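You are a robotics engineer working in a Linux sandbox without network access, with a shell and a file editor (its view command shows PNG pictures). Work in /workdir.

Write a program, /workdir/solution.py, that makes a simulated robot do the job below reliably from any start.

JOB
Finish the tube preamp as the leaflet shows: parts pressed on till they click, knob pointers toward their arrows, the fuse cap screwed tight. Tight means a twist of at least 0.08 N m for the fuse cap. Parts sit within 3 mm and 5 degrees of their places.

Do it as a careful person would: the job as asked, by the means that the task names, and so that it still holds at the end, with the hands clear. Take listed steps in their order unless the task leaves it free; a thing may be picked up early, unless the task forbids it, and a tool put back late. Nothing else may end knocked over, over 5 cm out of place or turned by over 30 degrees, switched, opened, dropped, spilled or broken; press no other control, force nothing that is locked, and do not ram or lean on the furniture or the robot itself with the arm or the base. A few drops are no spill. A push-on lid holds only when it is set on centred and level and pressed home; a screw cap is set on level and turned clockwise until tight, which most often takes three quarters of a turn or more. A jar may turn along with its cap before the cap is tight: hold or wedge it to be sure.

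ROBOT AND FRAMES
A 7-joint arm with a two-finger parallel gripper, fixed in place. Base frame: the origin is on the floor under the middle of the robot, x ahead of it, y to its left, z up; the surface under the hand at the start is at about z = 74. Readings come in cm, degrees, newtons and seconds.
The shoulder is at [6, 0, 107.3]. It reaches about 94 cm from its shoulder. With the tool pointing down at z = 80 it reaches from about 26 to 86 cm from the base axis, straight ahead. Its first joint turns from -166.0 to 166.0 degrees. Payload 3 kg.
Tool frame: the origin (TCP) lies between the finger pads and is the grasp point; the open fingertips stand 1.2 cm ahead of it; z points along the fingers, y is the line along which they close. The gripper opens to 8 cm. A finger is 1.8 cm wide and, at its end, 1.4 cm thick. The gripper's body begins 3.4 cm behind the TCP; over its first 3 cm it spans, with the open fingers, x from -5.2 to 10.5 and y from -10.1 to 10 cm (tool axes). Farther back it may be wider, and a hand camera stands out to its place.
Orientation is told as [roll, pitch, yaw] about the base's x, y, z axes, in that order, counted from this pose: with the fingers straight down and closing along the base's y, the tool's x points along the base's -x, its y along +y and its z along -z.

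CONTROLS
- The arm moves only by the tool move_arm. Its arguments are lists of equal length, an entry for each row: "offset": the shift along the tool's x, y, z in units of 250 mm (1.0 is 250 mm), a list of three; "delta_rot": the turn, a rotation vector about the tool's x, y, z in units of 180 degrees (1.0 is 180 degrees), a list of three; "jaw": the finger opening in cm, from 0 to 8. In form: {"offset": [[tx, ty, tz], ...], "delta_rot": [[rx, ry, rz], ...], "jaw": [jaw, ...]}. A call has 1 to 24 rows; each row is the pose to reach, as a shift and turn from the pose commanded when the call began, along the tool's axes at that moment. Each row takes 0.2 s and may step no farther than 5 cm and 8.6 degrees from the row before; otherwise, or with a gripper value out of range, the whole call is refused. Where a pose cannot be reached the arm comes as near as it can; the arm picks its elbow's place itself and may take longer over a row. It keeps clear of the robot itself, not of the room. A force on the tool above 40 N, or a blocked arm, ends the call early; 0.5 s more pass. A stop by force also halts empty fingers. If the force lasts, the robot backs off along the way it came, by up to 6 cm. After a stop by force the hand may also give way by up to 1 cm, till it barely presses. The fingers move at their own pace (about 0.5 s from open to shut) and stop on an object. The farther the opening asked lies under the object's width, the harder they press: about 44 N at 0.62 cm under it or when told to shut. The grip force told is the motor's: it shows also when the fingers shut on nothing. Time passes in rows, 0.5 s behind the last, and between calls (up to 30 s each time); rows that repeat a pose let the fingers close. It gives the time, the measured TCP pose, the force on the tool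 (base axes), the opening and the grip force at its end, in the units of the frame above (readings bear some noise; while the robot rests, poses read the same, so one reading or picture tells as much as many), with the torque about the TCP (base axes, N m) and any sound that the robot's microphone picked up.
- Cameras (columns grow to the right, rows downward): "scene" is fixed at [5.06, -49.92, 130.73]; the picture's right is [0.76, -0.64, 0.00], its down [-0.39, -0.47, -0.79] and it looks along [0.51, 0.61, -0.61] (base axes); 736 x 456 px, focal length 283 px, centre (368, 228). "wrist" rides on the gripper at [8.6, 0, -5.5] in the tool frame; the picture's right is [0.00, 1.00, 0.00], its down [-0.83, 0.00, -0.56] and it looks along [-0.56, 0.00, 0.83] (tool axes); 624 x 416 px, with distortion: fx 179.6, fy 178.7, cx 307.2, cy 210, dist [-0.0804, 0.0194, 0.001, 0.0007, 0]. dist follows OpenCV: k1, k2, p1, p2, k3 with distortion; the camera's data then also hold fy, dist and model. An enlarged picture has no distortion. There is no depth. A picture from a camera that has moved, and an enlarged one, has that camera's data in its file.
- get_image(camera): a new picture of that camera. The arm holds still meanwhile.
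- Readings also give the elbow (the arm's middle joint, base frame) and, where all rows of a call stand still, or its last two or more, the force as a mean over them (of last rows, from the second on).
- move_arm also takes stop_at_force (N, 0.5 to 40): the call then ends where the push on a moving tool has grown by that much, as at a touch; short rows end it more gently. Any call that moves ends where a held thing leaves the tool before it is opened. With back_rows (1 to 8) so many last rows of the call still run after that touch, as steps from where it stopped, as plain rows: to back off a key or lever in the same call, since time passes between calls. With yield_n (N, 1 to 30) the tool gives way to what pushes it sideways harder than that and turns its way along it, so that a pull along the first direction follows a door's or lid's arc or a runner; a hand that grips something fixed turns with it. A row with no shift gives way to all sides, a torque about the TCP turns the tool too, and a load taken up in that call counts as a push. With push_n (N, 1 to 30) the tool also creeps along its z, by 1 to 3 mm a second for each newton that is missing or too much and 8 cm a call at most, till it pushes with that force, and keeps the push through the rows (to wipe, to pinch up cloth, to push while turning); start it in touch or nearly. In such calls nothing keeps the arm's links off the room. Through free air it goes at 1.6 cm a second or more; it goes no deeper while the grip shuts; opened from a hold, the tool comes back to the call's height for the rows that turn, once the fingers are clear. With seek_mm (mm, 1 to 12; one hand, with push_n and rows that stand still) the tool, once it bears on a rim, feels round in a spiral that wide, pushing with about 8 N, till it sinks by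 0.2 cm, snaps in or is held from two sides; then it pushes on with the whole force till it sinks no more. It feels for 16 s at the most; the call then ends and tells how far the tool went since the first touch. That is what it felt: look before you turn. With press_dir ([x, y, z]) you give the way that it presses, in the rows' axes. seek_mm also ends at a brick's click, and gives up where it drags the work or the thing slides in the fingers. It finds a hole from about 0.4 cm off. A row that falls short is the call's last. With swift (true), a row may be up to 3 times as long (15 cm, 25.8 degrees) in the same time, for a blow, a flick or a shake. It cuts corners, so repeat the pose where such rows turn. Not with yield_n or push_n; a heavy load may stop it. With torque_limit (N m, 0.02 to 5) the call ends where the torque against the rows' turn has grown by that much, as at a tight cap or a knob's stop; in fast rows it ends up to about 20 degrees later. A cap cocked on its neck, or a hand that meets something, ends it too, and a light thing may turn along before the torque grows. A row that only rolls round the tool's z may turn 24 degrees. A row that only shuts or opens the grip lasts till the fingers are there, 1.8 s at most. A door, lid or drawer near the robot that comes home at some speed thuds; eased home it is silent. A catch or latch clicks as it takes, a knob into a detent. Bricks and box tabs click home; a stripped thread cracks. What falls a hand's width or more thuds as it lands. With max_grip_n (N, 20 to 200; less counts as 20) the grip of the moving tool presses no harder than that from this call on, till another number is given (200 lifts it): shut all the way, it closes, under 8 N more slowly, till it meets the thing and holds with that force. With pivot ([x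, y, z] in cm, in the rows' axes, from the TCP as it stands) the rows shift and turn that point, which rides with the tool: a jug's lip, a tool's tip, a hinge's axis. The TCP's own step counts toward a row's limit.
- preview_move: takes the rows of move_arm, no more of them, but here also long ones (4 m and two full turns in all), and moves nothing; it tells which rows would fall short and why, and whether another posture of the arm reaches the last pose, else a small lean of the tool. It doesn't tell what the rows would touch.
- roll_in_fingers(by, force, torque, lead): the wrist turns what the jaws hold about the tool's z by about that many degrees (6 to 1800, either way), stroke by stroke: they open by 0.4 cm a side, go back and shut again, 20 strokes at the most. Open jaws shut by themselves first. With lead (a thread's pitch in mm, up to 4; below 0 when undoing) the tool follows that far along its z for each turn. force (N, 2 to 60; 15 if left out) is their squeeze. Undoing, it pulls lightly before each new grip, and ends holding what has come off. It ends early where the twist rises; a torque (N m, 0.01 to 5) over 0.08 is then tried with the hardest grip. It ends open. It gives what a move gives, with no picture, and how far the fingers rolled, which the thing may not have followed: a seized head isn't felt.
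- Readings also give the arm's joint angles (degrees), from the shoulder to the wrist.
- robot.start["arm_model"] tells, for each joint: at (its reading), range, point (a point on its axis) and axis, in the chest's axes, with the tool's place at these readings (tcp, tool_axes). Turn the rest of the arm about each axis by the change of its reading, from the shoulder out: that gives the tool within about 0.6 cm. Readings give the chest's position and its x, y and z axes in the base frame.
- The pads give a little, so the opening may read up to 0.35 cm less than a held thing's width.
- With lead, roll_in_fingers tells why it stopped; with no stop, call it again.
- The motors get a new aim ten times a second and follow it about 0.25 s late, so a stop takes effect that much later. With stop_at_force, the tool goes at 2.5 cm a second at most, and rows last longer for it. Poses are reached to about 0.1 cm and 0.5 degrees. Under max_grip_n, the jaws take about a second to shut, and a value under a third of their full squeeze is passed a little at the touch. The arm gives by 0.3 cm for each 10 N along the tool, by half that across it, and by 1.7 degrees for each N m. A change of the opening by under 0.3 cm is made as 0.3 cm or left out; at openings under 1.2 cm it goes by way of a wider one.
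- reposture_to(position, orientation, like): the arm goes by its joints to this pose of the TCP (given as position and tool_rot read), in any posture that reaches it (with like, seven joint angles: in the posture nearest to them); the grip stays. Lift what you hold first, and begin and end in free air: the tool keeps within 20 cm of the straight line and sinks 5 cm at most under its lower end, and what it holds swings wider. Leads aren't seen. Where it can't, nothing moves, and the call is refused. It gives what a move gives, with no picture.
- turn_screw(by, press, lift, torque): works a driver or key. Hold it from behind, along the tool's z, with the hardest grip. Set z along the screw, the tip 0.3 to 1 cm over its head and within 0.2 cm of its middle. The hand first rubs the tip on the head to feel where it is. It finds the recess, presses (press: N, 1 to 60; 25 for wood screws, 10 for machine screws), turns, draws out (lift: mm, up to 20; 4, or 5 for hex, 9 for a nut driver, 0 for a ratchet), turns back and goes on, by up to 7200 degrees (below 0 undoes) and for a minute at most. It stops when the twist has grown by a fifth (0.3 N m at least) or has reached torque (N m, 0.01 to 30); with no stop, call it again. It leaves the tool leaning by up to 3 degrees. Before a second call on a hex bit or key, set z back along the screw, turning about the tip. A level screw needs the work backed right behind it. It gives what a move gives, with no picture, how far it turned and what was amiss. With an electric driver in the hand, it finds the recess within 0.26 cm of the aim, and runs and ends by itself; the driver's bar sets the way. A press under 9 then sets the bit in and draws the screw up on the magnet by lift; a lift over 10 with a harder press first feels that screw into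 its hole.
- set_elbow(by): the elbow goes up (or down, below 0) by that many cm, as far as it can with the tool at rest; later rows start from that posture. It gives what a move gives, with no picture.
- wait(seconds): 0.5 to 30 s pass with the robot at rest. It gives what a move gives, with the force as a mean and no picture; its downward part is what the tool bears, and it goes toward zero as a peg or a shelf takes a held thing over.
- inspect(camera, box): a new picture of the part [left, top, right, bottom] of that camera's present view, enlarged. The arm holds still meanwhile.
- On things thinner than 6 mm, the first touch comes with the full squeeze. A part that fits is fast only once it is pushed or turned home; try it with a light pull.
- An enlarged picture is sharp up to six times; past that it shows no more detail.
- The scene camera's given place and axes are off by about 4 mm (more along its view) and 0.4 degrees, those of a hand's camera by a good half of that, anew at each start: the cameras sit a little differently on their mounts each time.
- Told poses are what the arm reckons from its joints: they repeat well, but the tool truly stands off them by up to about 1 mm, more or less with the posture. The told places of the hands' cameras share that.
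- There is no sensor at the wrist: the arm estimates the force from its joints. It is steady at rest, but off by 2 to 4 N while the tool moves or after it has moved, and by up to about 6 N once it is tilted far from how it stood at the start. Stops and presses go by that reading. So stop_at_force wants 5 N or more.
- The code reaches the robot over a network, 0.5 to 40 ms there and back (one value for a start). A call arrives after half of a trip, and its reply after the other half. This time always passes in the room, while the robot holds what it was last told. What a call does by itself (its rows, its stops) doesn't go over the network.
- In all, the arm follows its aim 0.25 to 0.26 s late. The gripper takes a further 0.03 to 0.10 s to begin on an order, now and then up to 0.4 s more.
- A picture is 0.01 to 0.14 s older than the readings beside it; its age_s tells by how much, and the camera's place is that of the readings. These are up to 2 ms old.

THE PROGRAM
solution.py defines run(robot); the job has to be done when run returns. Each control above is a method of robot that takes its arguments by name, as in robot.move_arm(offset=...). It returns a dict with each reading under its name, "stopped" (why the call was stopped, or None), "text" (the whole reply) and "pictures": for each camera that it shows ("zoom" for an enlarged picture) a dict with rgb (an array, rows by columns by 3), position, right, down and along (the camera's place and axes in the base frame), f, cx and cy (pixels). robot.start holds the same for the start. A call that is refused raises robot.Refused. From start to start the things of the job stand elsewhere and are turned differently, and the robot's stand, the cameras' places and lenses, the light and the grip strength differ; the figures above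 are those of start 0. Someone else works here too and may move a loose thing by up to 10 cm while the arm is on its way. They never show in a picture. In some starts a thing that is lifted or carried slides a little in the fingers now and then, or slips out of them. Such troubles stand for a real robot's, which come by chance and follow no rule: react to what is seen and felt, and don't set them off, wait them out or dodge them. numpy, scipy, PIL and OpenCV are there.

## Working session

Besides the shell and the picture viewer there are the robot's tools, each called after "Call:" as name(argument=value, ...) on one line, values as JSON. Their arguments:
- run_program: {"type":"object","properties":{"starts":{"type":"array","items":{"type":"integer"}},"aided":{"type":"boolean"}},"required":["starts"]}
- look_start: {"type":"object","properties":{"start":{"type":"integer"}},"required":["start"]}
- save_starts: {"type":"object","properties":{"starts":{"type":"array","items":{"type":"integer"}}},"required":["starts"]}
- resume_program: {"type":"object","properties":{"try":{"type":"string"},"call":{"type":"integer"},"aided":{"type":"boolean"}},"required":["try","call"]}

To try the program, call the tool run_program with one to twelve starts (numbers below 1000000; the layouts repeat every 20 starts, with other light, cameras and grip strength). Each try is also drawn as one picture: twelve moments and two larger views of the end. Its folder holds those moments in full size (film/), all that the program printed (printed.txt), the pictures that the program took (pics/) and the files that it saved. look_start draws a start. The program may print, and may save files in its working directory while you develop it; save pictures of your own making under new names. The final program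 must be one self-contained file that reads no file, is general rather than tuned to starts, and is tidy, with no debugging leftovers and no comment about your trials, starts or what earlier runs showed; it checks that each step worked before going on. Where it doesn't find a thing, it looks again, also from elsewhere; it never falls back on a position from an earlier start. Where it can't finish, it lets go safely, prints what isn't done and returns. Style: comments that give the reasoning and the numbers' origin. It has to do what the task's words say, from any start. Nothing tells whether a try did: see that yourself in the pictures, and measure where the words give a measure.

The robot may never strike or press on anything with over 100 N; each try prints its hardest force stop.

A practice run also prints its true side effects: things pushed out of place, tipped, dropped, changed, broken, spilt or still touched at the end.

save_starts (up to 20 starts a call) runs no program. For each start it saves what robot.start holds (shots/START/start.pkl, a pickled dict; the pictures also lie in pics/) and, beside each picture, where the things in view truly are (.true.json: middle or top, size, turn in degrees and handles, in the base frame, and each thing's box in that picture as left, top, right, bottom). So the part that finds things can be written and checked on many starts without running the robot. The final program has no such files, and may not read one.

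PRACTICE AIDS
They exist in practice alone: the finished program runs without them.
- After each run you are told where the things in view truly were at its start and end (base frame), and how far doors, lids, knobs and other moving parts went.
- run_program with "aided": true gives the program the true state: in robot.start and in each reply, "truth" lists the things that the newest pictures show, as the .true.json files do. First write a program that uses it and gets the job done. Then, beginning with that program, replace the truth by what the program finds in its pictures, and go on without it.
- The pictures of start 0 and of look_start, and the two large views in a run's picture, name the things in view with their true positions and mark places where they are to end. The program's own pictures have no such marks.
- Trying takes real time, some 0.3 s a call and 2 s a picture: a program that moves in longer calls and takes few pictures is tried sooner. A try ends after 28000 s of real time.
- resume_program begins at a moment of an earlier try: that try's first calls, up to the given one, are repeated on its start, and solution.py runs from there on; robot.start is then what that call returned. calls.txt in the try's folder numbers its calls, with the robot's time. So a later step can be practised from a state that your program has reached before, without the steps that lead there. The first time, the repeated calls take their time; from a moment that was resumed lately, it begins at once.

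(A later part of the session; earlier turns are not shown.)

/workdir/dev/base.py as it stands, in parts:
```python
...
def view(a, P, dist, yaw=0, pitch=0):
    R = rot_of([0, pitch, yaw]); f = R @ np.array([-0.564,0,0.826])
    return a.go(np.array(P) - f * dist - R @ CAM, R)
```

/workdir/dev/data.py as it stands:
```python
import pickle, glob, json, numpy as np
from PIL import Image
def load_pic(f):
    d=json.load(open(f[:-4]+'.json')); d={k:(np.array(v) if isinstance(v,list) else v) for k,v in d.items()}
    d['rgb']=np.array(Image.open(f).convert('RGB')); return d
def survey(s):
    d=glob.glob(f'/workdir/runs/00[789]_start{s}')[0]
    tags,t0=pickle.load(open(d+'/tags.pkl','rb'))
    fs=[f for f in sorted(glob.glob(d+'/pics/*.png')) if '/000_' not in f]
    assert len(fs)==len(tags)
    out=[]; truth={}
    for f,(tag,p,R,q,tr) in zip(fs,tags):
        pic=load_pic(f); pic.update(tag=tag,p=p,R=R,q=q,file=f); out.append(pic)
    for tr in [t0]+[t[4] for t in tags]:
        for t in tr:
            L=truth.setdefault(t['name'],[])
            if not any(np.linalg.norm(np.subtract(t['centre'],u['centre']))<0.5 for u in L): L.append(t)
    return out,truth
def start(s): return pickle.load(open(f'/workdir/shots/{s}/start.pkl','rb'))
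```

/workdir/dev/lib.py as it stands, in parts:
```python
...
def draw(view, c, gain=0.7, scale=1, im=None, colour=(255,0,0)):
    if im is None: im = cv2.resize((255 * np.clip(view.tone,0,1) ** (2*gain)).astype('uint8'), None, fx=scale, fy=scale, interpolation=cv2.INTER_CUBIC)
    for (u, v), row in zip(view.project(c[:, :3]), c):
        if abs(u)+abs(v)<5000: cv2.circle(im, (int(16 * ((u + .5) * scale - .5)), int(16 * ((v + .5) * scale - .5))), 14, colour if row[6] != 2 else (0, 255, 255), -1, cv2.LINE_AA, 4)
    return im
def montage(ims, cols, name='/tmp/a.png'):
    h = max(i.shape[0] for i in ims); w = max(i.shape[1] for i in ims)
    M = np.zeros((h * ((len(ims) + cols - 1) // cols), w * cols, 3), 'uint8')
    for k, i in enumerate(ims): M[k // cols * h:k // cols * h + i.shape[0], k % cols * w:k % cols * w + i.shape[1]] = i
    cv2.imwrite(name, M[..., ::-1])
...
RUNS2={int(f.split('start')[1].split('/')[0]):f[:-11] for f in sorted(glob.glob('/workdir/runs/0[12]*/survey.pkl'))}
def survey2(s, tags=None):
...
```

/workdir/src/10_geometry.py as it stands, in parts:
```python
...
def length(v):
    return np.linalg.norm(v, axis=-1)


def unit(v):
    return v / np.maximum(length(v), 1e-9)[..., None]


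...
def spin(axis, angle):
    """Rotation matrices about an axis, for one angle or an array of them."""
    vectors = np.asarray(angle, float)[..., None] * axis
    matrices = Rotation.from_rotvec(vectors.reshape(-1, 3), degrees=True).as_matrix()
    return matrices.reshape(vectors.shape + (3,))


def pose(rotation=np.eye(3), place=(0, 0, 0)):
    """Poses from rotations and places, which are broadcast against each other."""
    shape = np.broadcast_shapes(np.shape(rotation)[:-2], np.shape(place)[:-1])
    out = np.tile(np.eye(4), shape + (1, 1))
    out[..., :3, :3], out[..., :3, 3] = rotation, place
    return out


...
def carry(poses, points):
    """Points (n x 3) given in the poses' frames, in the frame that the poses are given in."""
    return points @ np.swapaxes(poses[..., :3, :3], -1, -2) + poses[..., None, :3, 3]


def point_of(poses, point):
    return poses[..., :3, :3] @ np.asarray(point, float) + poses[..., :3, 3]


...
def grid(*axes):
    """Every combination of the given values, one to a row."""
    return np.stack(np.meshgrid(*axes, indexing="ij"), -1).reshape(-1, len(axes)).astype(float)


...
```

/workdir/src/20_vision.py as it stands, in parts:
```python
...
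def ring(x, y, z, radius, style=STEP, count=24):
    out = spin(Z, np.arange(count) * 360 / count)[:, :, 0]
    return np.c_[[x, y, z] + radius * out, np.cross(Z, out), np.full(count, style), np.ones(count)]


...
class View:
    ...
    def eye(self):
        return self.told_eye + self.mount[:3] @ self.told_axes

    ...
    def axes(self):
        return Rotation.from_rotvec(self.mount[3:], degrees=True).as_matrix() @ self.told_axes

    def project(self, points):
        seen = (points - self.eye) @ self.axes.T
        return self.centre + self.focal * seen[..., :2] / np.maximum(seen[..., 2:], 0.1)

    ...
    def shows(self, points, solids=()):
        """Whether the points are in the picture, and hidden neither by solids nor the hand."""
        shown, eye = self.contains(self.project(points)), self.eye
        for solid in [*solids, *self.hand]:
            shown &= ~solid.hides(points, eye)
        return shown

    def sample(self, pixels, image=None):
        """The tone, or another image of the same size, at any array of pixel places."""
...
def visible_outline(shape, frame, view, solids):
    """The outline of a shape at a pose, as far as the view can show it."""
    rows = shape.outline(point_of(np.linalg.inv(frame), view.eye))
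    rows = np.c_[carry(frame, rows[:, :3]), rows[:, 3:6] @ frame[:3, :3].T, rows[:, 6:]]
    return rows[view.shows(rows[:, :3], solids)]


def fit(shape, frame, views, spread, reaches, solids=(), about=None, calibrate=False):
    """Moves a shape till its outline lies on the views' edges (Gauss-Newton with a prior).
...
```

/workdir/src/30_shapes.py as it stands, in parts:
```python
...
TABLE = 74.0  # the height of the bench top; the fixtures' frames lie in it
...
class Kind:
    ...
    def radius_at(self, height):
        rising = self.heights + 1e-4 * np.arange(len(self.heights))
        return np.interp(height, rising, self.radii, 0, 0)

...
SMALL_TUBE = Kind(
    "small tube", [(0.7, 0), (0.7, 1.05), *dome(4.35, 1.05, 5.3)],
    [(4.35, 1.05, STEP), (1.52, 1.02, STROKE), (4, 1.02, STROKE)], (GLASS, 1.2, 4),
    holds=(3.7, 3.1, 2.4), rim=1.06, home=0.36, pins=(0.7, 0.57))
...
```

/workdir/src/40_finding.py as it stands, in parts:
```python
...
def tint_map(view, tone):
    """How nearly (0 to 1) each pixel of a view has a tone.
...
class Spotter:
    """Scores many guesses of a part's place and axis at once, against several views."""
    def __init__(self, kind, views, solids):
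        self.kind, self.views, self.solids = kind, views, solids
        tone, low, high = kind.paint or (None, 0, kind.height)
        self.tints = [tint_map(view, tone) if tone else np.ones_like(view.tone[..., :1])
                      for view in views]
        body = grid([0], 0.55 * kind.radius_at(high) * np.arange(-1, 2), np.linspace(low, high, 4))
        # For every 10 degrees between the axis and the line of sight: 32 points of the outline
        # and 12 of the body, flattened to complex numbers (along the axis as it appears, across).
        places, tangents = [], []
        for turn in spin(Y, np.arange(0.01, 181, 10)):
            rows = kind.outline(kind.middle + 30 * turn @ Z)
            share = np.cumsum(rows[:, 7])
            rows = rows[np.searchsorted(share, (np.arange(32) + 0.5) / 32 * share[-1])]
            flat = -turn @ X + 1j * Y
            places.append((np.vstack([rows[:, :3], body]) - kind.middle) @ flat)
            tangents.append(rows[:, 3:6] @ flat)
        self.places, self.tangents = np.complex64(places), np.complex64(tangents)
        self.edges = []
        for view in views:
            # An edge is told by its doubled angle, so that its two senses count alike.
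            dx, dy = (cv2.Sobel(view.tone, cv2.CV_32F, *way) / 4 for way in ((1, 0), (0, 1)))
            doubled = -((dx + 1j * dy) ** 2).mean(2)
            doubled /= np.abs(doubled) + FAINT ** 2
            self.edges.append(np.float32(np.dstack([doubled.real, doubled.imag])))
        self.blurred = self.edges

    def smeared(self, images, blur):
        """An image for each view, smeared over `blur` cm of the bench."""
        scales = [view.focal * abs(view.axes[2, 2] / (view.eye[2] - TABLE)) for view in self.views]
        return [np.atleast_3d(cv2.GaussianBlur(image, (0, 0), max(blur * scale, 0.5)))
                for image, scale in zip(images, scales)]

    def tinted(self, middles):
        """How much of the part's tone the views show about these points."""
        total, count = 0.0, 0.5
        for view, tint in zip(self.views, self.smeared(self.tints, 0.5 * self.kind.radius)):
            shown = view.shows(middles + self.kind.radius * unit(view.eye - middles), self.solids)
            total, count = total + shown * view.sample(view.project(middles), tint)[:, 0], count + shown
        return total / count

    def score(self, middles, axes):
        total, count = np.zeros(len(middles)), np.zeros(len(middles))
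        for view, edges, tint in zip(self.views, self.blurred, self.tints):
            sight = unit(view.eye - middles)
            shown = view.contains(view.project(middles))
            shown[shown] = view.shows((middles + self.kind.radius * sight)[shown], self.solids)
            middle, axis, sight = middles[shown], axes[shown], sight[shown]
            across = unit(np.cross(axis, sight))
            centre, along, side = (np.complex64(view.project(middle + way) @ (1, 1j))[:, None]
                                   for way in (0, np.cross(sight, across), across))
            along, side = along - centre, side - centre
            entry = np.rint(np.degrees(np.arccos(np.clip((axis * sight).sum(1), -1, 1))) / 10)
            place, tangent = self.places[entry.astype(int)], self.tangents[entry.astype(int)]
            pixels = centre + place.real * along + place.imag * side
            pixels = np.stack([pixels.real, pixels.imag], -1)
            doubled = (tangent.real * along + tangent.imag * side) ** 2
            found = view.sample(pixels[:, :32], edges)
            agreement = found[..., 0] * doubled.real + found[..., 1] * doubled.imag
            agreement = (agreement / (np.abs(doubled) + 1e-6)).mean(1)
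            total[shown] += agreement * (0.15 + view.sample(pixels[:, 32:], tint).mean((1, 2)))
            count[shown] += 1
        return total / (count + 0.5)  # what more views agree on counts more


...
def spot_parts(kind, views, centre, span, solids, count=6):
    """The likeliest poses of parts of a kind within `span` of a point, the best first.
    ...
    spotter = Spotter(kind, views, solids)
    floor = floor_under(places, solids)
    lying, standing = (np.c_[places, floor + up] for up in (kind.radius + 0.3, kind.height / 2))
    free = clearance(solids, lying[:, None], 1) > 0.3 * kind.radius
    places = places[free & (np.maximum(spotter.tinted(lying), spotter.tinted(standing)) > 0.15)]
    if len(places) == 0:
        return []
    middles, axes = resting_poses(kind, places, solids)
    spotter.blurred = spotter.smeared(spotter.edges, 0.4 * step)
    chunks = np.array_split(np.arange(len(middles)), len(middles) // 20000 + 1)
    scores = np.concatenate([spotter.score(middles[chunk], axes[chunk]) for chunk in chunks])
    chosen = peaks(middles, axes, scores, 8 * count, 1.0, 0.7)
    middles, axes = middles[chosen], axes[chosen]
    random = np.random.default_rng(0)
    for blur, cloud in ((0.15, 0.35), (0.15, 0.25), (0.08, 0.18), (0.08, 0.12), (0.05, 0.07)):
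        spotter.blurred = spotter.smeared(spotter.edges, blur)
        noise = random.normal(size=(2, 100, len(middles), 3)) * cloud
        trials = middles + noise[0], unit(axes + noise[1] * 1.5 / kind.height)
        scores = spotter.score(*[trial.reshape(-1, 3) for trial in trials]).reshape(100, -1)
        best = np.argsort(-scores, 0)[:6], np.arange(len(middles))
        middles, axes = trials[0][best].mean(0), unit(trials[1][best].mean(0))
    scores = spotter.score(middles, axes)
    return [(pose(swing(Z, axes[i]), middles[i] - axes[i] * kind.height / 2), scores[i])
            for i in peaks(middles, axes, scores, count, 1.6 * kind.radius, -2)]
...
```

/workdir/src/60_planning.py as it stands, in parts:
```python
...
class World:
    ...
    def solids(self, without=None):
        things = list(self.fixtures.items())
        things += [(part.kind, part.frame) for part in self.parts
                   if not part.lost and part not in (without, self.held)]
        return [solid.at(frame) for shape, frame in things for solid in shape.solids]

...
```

```bash
cd /workdir; cat >> src/40_finding.py <<'E'


LOOSE = np.array([0.5, 0.5, 0.5, 10, 10, 10])  # the spread of a part that has been spotted
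FINE_REACHES = (0.25, 0.2, 0.12, 0.08, 0.05, 0.04)


def tint_of(kind, frame, views, solids):
    """How well (0 to 1) the views show a part's own tone on it."""
    if kind.paint is None:
        return 1.0
    tone, low, high = kind.paint
    body = carry(frame, np.vstack([ring(0, 0, height, 0.5 * kind.radius_at(high), count=6)[:, :3]
                                   for height in np.linspace(low, high, 5)]))
    tints = [view.sample(view.project(body), tint_map(view, tone))
             [view.shows(body + kind.radius * unit(view.eye - body), solids)] for view in views]
    return float(np.vstack(tints).sum() / max(sum(map(len, tints)), 1))


def pin_down(kind, views, centre, span, solids):
    """The pose of a part near a point in close views, and the share of its outline that fits.

    A spotted pose may be end for end, or shifted along the axis from one ring to the next,
    so those are tried too.
    """
    fits = []
    for frame, _ in spot_parts(kind, views, centre, span, solids, 3):
        for flip, shift in grid((0, 180), (-0.5, 0, 0.5)):
            change = pose(spin(X, flip), kind.middle + shift * Z) @ pose(place=-kind.middle)
            fits.append(fit(kind, frame @ change, views, LOOSE, FINE_REACHES, solids))
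    if not fits:
        return None, 0.0
    frame, _ = max(fits, key=lambda found: found[1])
    return fit(kind, frame, views, LOOSE, FINE_REACHES[2:], solids)
E
cat > /tmp/t6.py <<'E'
exec(open('/workdir/dev/lib.py').read())
import multiprocessing as mp
cv2.setNumThreads(1)
K=SMALL_TUBE; GT=pickle.load(open('/workdir/dev/gt2.pkl','rb'))
def stripes(F,V):
    out=[]
    for v in V:
        mid=point_of(F,K.middle); ax=F[:3,2]; sight=unit(v.eye-mid); ac=unit(np.cross(ax,sight)); e=[]
        for h0,h1 in ((.1,.6),(4.6,5.1)):
            g=grid(np.arange(-.7,.7,.03),np.linspace(h0,h1,8)); P=F[:3,3]+g[:,1:]*ax+g[:,:1]*ac
            t=v.sample(v.project(P)).mean(1).reshape(-1,8); d=t[4:]-2*t[2:-2]+t[:-4]
            e.append(np.abs(d).mean())
        out.append(np.log(e[0]/e[1]))
    return np.mean(out)
def job(s):
    S=survey2(s,('tube','false')); w=S['world']; sol=w.solids(); rng=np.random.default_rng(s); out=[]
    for tag,V in S['views'].items():
        t=time.time(); F,sh=pin_down(K,V,V[0].point+rng.uniform(-1,1,3),2.5,sol)
        if F is None: out.append('%s none'%tag); continue
        m=point_of(F,K.middle); d=[length(point_of(G,K.middle)-m) for G in GT[s]]; k=int(np.argmin(d)); a=np.degrees(np.arccos(np.clip(F[:3,2]@GT[s][k][:3,2],-1,1)))
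        out.append('%s %.2f t%.2f s%.1f'%(tag[0],sh,tint_of(K,F,V,sol),stripes(F,V))+(' d%.1f a%.0f'%(d[k],a) if tag[0]=='t' and (d[k]>.15 or a>3) or tag[0]=='f' and d[k]<2.5 else ''))
    return s,out,time.time()-t
with mp.Pool(2) as p:
    for s,o,t in p.imap(job,list(RUNS2)): print(s,' | '.join(o),'%.1fs'%t)
E
OMP_NUM_THREADS=1 python3 /tmp/t6.py
```

```text
1 t 0.64 t0.53 s1.9 | t 0.46 t0.66 s1.1 | t 0.52 t0.65 s2.0 | f 0.36 t0.07 s-0.0 | f 0.29 t0.45 s0.0 1.1s
25 t 0.58 t0.72 s2.3 | t 0.54 t0.61 s1.9 | t 0.64 t0.62 s2.4 | f 0.36 t0.41 s0.3 | f 0.40 t0.47 s-0.1 1.1s
27 t 0.65 t0.38 s-0.3 | t 0.36 t0.59 s-0.7 d1.8 a58 | t 0.63 t0.72 s2.0 | f 0.32 t0.57 s-0.0 | f 0.33 t0.57 s-0.1 1.1s
28 t 0.63 t0.66 s0.9 | t 0.47 t0.75 s2.1 | t 0.37 t0.74 s0.3 d0.9 a34 | f 0.21 t0.24 s-0.1 | false4 none 0.1s
20 t 0.63 t0.68 s2.2 | t 0.49 t0.67 s0.6 | t 0.53 t0.72 s-0.4 d0.6 a17 | f 0.27 t0.46 s-1.5 | f 0.35 t0.47 s0.5 1.0s
22 t 0.74 t0.44 s2.1 | t 0.64 t0.78 s1.3 | t 0.30 t0.58 s-0.4 d1.4 a94 | f 0.36 t0.52 s0.5 | f 0.23 t0.29 s0.6 1.0s
23 t 0.42 t0.67 s1.5 d0.7 a25 | t 0.53 t0.33 s-0.7 | t 0.34 t0.64 s-0.3 d0.6 a26 | f 0.25 t0.49 s1.2 | f 0.27 t0.46 s1.0 1.0s
24 t 0.51 t0.68 s1.6 d0.1 a6 | t 0.31 t0.67 s0.3 d1.4 a86 | t 0.53 t0.64 s2.0 | f 0.29 t0.36 s0.8 | f 0.25 t0.36 s-0.3 1.0s
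26 t 0.46 t0.76 s1.6 d0.6 a2 | t 0.46 t0.73 s-0.5 d0.9 a12 | t 0.58 t0.73 s2.0 | f 0.33 t0.54 s0.4 | f 0.20 t0.09 s0.1 0.7s
29 t 0.29 t0.11 s-0.6 d2.7 a90 | t 0.43 t0.66 s1.1 | t 0.55 t0.66 s1.5 | f 0.25 t0.54 s0.4 | f 0.35 t0.55 s-0.2 1.0s
30 t 0.70 t0.72 s2.8 | t 0.41 t0.77 s2.2 d0.8 a23 | t 0.36 t0.77 s-1.6 d0.3 a144 | f 0.32 t0.46 s-0.4 | f 0.29 t0.53 s1.1 1.1s
31 t 0.64 t0.71 s1.8 | t 0.36 t0.68 s-1.3 d1.4 a60 | t 0.36 t0.65 s0.0 d1.2 a61 | f 0.35 t0.16 s-0.1 | f 0.26 t0.16 s-0.5 1.0s
32 t 0.72 t0.60 s1.9 | t 0.48 t0.75 s0.5 | t 0.69 t0.84 s3.0 | f 0.29 t0.61 s-0.3 | f 0.36 t0.28 s-0.5 0.7s
33 t 0.45 t0.77 s0.5 | t 0.32 t0.48 s-0.6 d0.9 a56 | t 0.43 t0.78 s0.6 | f 0.21 t0.32 s-0.7 | f 0.27 t0.40 s0.1 1.1s
35 t 0.63 t0.69 s2.4 | t 0.67 t0.69 s1.2 | t 0.64 t0.68 s1.9 | f 0.39 t0.54 s-0.9 0.6s
36 t 0.68 t0.77 s2.2 | t 0.34 t0.46 s1.3 d2.3 a8 | t 0.43 t0.82 s2.0 d0.1 a28 | f 0.20 t0.37 s-0.1 | f 0.23 t0.35 s0.5 1.2s
37 t 0.48 t0.60 s0.2 d0.5 a20 | t 0.35 t0.57 s-1.0 d1.5 a77 | t 0.42 t0.47 s0.5 d0.2 a23 | f 0.29 t0.51 s0.8 | f 0.24 t0.42 s0.7 1.1s
38 t 0.34 t0.69 s0.6 d1.0 a32 | t 0.63 t0.84 s2.3 | t 0.60 t0.64 s1.0 | f 0.33 t0.43 s-0.3 | f 0.24 t0.10 s0.3 0.8s
```

```bash
cd /workdir; cat > /tmp/t7.py <<'E'
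exec(open('/workdir/dev/lib.py').read())
K=SMALL_TUBE; GT=pickle.load(open('/workdir/dev/gt2.pkl','rb')); ims=[]
for s,k in ((27,1),(28,2),(22,2),(24,1),(29,0),(30,2),(31,1),(37,1)):
    S=survey2(s,('tube%d'%k,)); sol=S['world'].solids(); V=S['views']['tube%d'%k]; G=GT[s][k]
    sp=Spotter(K,V,sol); found=spot_parts(K,V,V[0].point,2.5,sol,3)
    Fs=np.array([G]+[f for f,_ in found]); o=[]
    for b in (.2,.1,.05):
        sp.blurred=sp.smeared(sp.edges,b); o.append(sp.score(point_of(Fs,K.middle),Fs[:,:3,2]))
    print(s,k,*o)
    for v in V:
        im=draw(v,visible_outline(K,G,v,sol),colour=(0,255,0)); im=draw(v,visible_outline(K,found[0][0],v,sol),im=im); ims.append(im[40:376,120:504])
montage(ims,4)
E
python3 /tmp/t7.py
```

```text
27 1 [0.11 0.17 0.06 0.05] [0.15 0.22 0.08 0.06] [0.17 0.24 0.1  0.07]
28 2 [0.07 0.1  0.04 0.02] [0.11 0.14 0.07 0.03] [0.15 0.18 0.09 0.03]
22 2 [0.08 0.08 0.11 0.05] [0.13 0.14 0.15 0.06] [0.19 0.19 0.17 0.08]
24 1 [0.07 0.09 0.14 0.06] [0.13 0.15 0.17 0.08] [0.2  0.2  0.18 0.1 ]
29 0 [0.07 0.07 0.05 0.04] [0.1  0.11 0.07 0.07] [0.13 0.13 0.09 0.08]
30 2 [0.09 0.15 0.12 0.05] [0.16 0.21 0.19 0.07] [0.23 0.25 0.23 0.09]
31 1 [0.11 0.15 0.08 0.05] [0.18 0.2  0.12 0.07] [0.21 0.23 0.15 0.08]
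37 1 [0.07 0.14 0.08 0.02] [0.12 0.19 0.11 0.03] [0.17 0.23 0.14 0.04]
```

View /tmp/a.png

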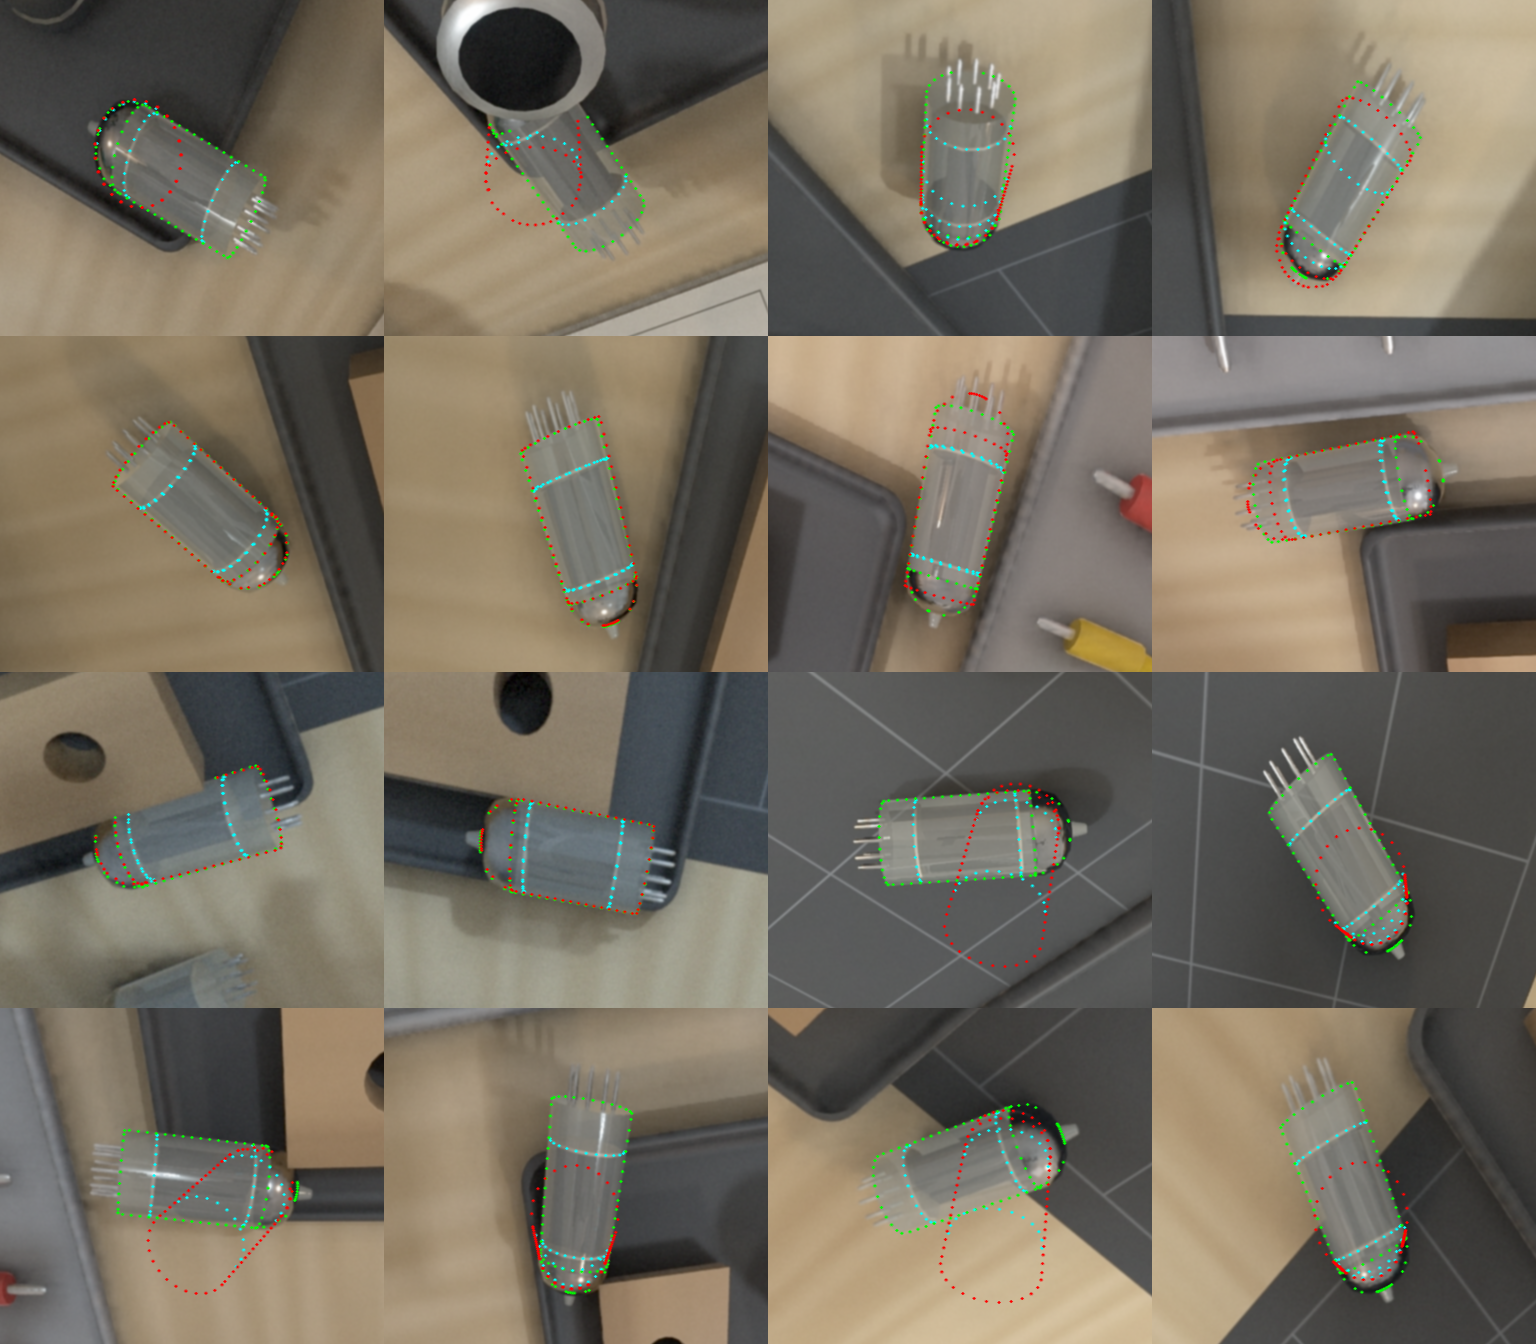

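```bash
cd /workdir; python3 - <<'E'
p='src/40_finding.py'; s=open(p).read()
a=s.index("        self.blurred = self.edges\n"); b=s.index("    def score(self")
s=s[:a]+'''        self.blurred = self.edges
        self.scales = [view.focal * abs(view.axes[2, 2] / (view.eye[2] - TABLE)) for view in views]

    def blur_edges(self, blur):
        """Smears the edges over `blur` cm; many close together count no more than a clear one."""
        self.blurred = []
        for edges, scale in zip(self.edges, self.scales):
            pixels = max(blur * scale, 0.5)
            smeared = cv2.GaussianBlur(edges, (0, 0), pixels) * max(1.5 * pixels, 1)
            self.blurred.append(smeared / np.maximum(length(smeared), 1)[..., None])

    def tinted(self, middles):
        """How much of the part's tone the views show about these points."""
        total, count, radius = 0.0, 0.5, self.kind.radius
        for view, tint, scale in zip(self.views, self.tints, self.scales):
            shown = view.shows(middles + radius * unit(view.eye - middles), self.solids)
            tint = cv2.GaussianBlur(tint, (0, 0), 0.5 * radius * scale)[..., None]
            total += shown * view.sample(view.project(middles), tint)[:, 0]
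            count += shown
        return total / count

'''+s[b:]
s=s.replace('''            total[shown] += agreement * (0.15 + view.sample(pixels[:, 32:], tint).mean((1, 2)))
            count[shown] += 1
        return total / (count + 0.5)  # what more views agree on counts more''','''            tinted = view.sample(pixels[:, 32:], tint).mean((1, 2))
            total[shown] += np.sqrt(np.maximum(agreement, 0) * (0.1 + tinted))
            count[shown] += 1
        return (total / (count + 0.2)) ** 2  # by the roots, so that the views have to agree''')
s=s.replace("spotter.blurred = spotter.smeared(spotter.edges, 0.4 * step)","spotter.blur_edges(0.4 * step)").replace("spotter.blurred = spotter.smeared(spotter.edges, blur)","spotter.blur_edges(blur)")
open(p,'w').write(s)
E
OMP_NUM_THREADS=1 python3 /tmp/t6.py;  OMP_NUM_THREADS=1 python3 /tmp/t2.py
```

```text
1 t 0.65 t0.53 s1.9 | t 0.46 t0.67 s1.1 | t 0.51 t0.65 s2.0 | f 0.37 t0.05 s-0.9 | f 0.29 t0.45 s-0.1 1.1s
25 t 0.58 t0.72 s2.3 | t 0.51 t0.64 s2.1 d0.1 a6 | t 0.63 t0.62 s2.4 | f 0.36 t0.35 s0.1 | f 0.40 t0.48 s-0.1 1.1s
27 t 0.63 t0.36 s-0.3 | t 0.40 t0.75 s-0.4 d1.9 a117 | t 0.64 t0.72 s2.0 | f 0.32 t0.57 s-0.1 | f 0.34 t0.56 s-0.0 1.2s
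28 t 0.41 t0.71 s-0.6 d0.8 a151 | t 0.47 t0.75 s2.1 | t 0.43 t0.74 s0.2 d1.0 a43 | f 0.33 t0.36 s0.0 | false4 none 0.1s
20 t 0.63 t0.68 s2.2 | t 0.49 t0.67 s0.6 | t 0.50 t0.70 s0.0 d1.1 a155 | f 0.29 t0.41 s-0.3 | f 0.36 t0.46 s-0.7 1.2s
22 t 0.74 t0.44 s2.1 | t 0.64 t0.78 s1.3 | t 0.63 t0.75 s1.0 | f 0.34 t0.52 s-0.3 | f 0.26 t0.45 s-1.2 1.2s
23 t 0.66 t0.68 s1.9 | t 0.53 t0.32 s-1.0 | t 0.53 t0.68 s0.7 | f 0.23 t0.65 s0.7 | f 0.26 t0.62 s-0.4 1.1s
24 t 0.72 t0.69 s1.5 | t 0.59 t0.72 s0.9 | t 0.51 t0.64 s2.0 | f 0.30 t0.38 s0.4 | f 0.27 t0.24 s0.5 1.1s
26 t 0.46 t0.68 s1.5 d0.2 a10 | t 0.67 t0.70 s2.0 | t 0.57 t0.72 s2.0 | f 0.32 t0.54 s-0.4 | f 0.32 t0.10 s0.2 0.5s
29 t 0.55 t0.65 s2.7 | t 0.42 t0.65 s1.1 | t 0.55 t0.66 s1.5 | f 0.27 t0.46 s0.5 | f 0.30 t0.58 s-0.2 1.2s
30 t 0.70 t0.72 s2.8 | t 0.35 t0.71 s-1.1 d1.1 a39 | t 0.69 t0.73 s2.2 | f 0.34 t0.51 s-0.5 | f 0.39 t0.48 s-0.2 1.2s
31 t 0.64 t0.72 s1.7 | t 0.59 t0.75 s0.6 | t 0.63 t0.64 s2.1 | f 0.28 t0.18 s-0.9 | f 0.30 t0.16 s0.5 1.0s
32 t 0.72 t0.60 s1.9 | t 0.48 t0.75 s0.4 | t 0.69 t0.84 s3.0 | f 0.29 t0.59 s-0.5 | f 0.32 t0.07 s-0.1 0.6s
33 t 0.45 t0.77 s0.5 | t 0.40 t0.55 s-1.0 d1.6 a115 | t 0.44 t0.78 s0.6 | f 0.24 t0.42 s0.4 | f 0.35 t0.28 s0.3 1.2s
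35 t 0.63 t0.69 s2.4 | t 0.67 t0.66 s1.2 | t 0.64 t0.68 s1.9 | f 0.47 t0.57 s-0.6 0.6s
36 t 0.68 t0.77 s2.2 | t 0.68 t0.75 s1.9 | t 0.53 t0.81 s-2.9 d0.4 a179 | f 0.21 t0.52 s-0.2 | f 0.29 t0.54 s-0.0 1.1s
37 t 0.47 t0.60 s0.3 d0.6 a23 | t 0.54 t0.77 s0.5 | t 0.42 t0.47 s0.6 d0.2 a22 | f 0.27 t0.29 s0.3 | f 0.24 t0.25 s0.6 1.1s
38 t 0.51 t0.79 s2.1 | t 0.63 t0.84 s2.3 | t 0.60 t0.64 s1.0 | f 0.34 t0.44 s-0.2 | f 0.28 t0.14 s-1.2 0.5s
1 5s [0.29 0.39 d0.4 a0.9] [0.20 0.46 d0.1 a1.0] 0.17 0.15 0.15 [0.14 0.33 d0.6 a-0.9] 0.14 0.14 | false max share 0.35
25 6s [0.38 0.64 d0.2 a1.0] [0.34 0.51 d0.3 a0.9] 0.26 [0.26 0.35 d0.6 a0.8] 0.21 0.19 0.19 0.16 | false max share 0.42
27 6s [0.25 0.49 d0.1 a1.0] [0.22 0.52 d0.6 a1.0] [0.21 0.45 d0.5 a-1.0] 0.19 0.19 0.17 0.17 0.16 | false max share 0.37
28 5s [0.31 0.47 d0.6 a0.8] [0.28 0.51 d0.1 a1.0] [0.27 0.42 d0.1 a1.0] 0.17 0.14 0.12 0.12 0.12 | false max share 0.35
20 6s [0.33 0.71 d0.1 a1.0] [0.27 0.36 d0.4 a-0.7] [0.24 0.53 d0.1 a1.0] 0.23 0.23 0.21 0.16 0.15 | false max share 0.30
22 6s [0.35 0.72 d0.1 a1.0] [0.35 0.49 d0.4 a-1.0] [0.25 0.38 d0.4 a0.9] 0.17 0.16 0.15 0.14 0.12 | false max share 0.38
23 6s [0.37 0.63 d0.3 a1.0] 0.32 0.30 0.24 [0.23 0.35 d1.2 a-1.0] [0.22 0.48 d0.3 a1.0] 0.20 0.20 | false max share 0.30
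24 5s [0.40 0.71 d0.1 a1.0] [0.32 0.55 d0.1 a1.0] [0.25 0.40 d0.5 a0.9] 0.18 0.15 0.14 0.14 0.13 | false max share 0.42
26 5s [0.33 0.46 d0.1 a-1.0] [0.31 0.43 d0.3 a-1.0] 0.22 [0.22 0.41 d0.2 a0.9] 0.17 0.16 0.14 0.13 | false max share 0.29
29 7s 0.27 0.24 [0.21 0.51 d0.2 a1.0] [0.17 0.34 d0.0 a1.0] 0.16 [0.16 0.42 d0.3 a-1.0] 0.15 0.14 | false max share 0.37
30 6s [0.41 0.65 d0.1 a1.0] [0.37 0.57 d0.4 a-1.0] [0.30 0.63 d0.1 a1.0] 0.26 0.24 0.20 0.19 0.15 | false max share 0.31
31 6s [0.43 0.72 d0.1 a1.0] [0.31 0.42 d0.4 a-1.0] [0.28 0.56 d0.3 a1.0] 0.15 0.14 0.13 0.13 0.11 | false max share 0.26
32 6s [0.45 0.68 d0.1 a1.0] [0.33 0.49 d0.6 a0.9] 0.26 [0.25 0.53 d0.1 a1.0] 0.19 0.15 0.15 0.14 | false max share 0.61
33 6s [0.38 0.66 d0.3 a1.0] [0.32 0.44 d0.8 a-0.1] [0.26 0.36 d0.1 a1.0] 0.19 0.19 0.19 0.17 0.16 | false max share 0.39
35 5s [0.36 0.66 d0.1 a1.0] [0.36 0.45 d0.6 a-0.8] [0.27 0.50 d0.6 a0.9] 0.19 0.18 0.17 0.17 0.13 | false max share 0.29
36 6s 0.35 [0.34 0.68 d0.1 a1.0] [0.30 0.55 d0.2 a-1.0] [0.26 0.33 d0.3 a0.9] 0.24 0.20 0.19 0.16 | false max share 0.37
37 5s [0.40 0.58 d0.3 a-1.0] [0.33 0.59 d0.1 a1.0] 0.29 [0.21 0.46 d0.3 a-1.0] 0.19 0.19 0.18 0.17 | false max share 0.38
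38 6s [0.35 0.41 d0.5 a0.9] [0.35 0.48 d0.0 a0.9] 0.25 0.21 [0.20 0.30 d0.9 a0.9] 0.17 0.16 0.16 | false max share 0.34
```

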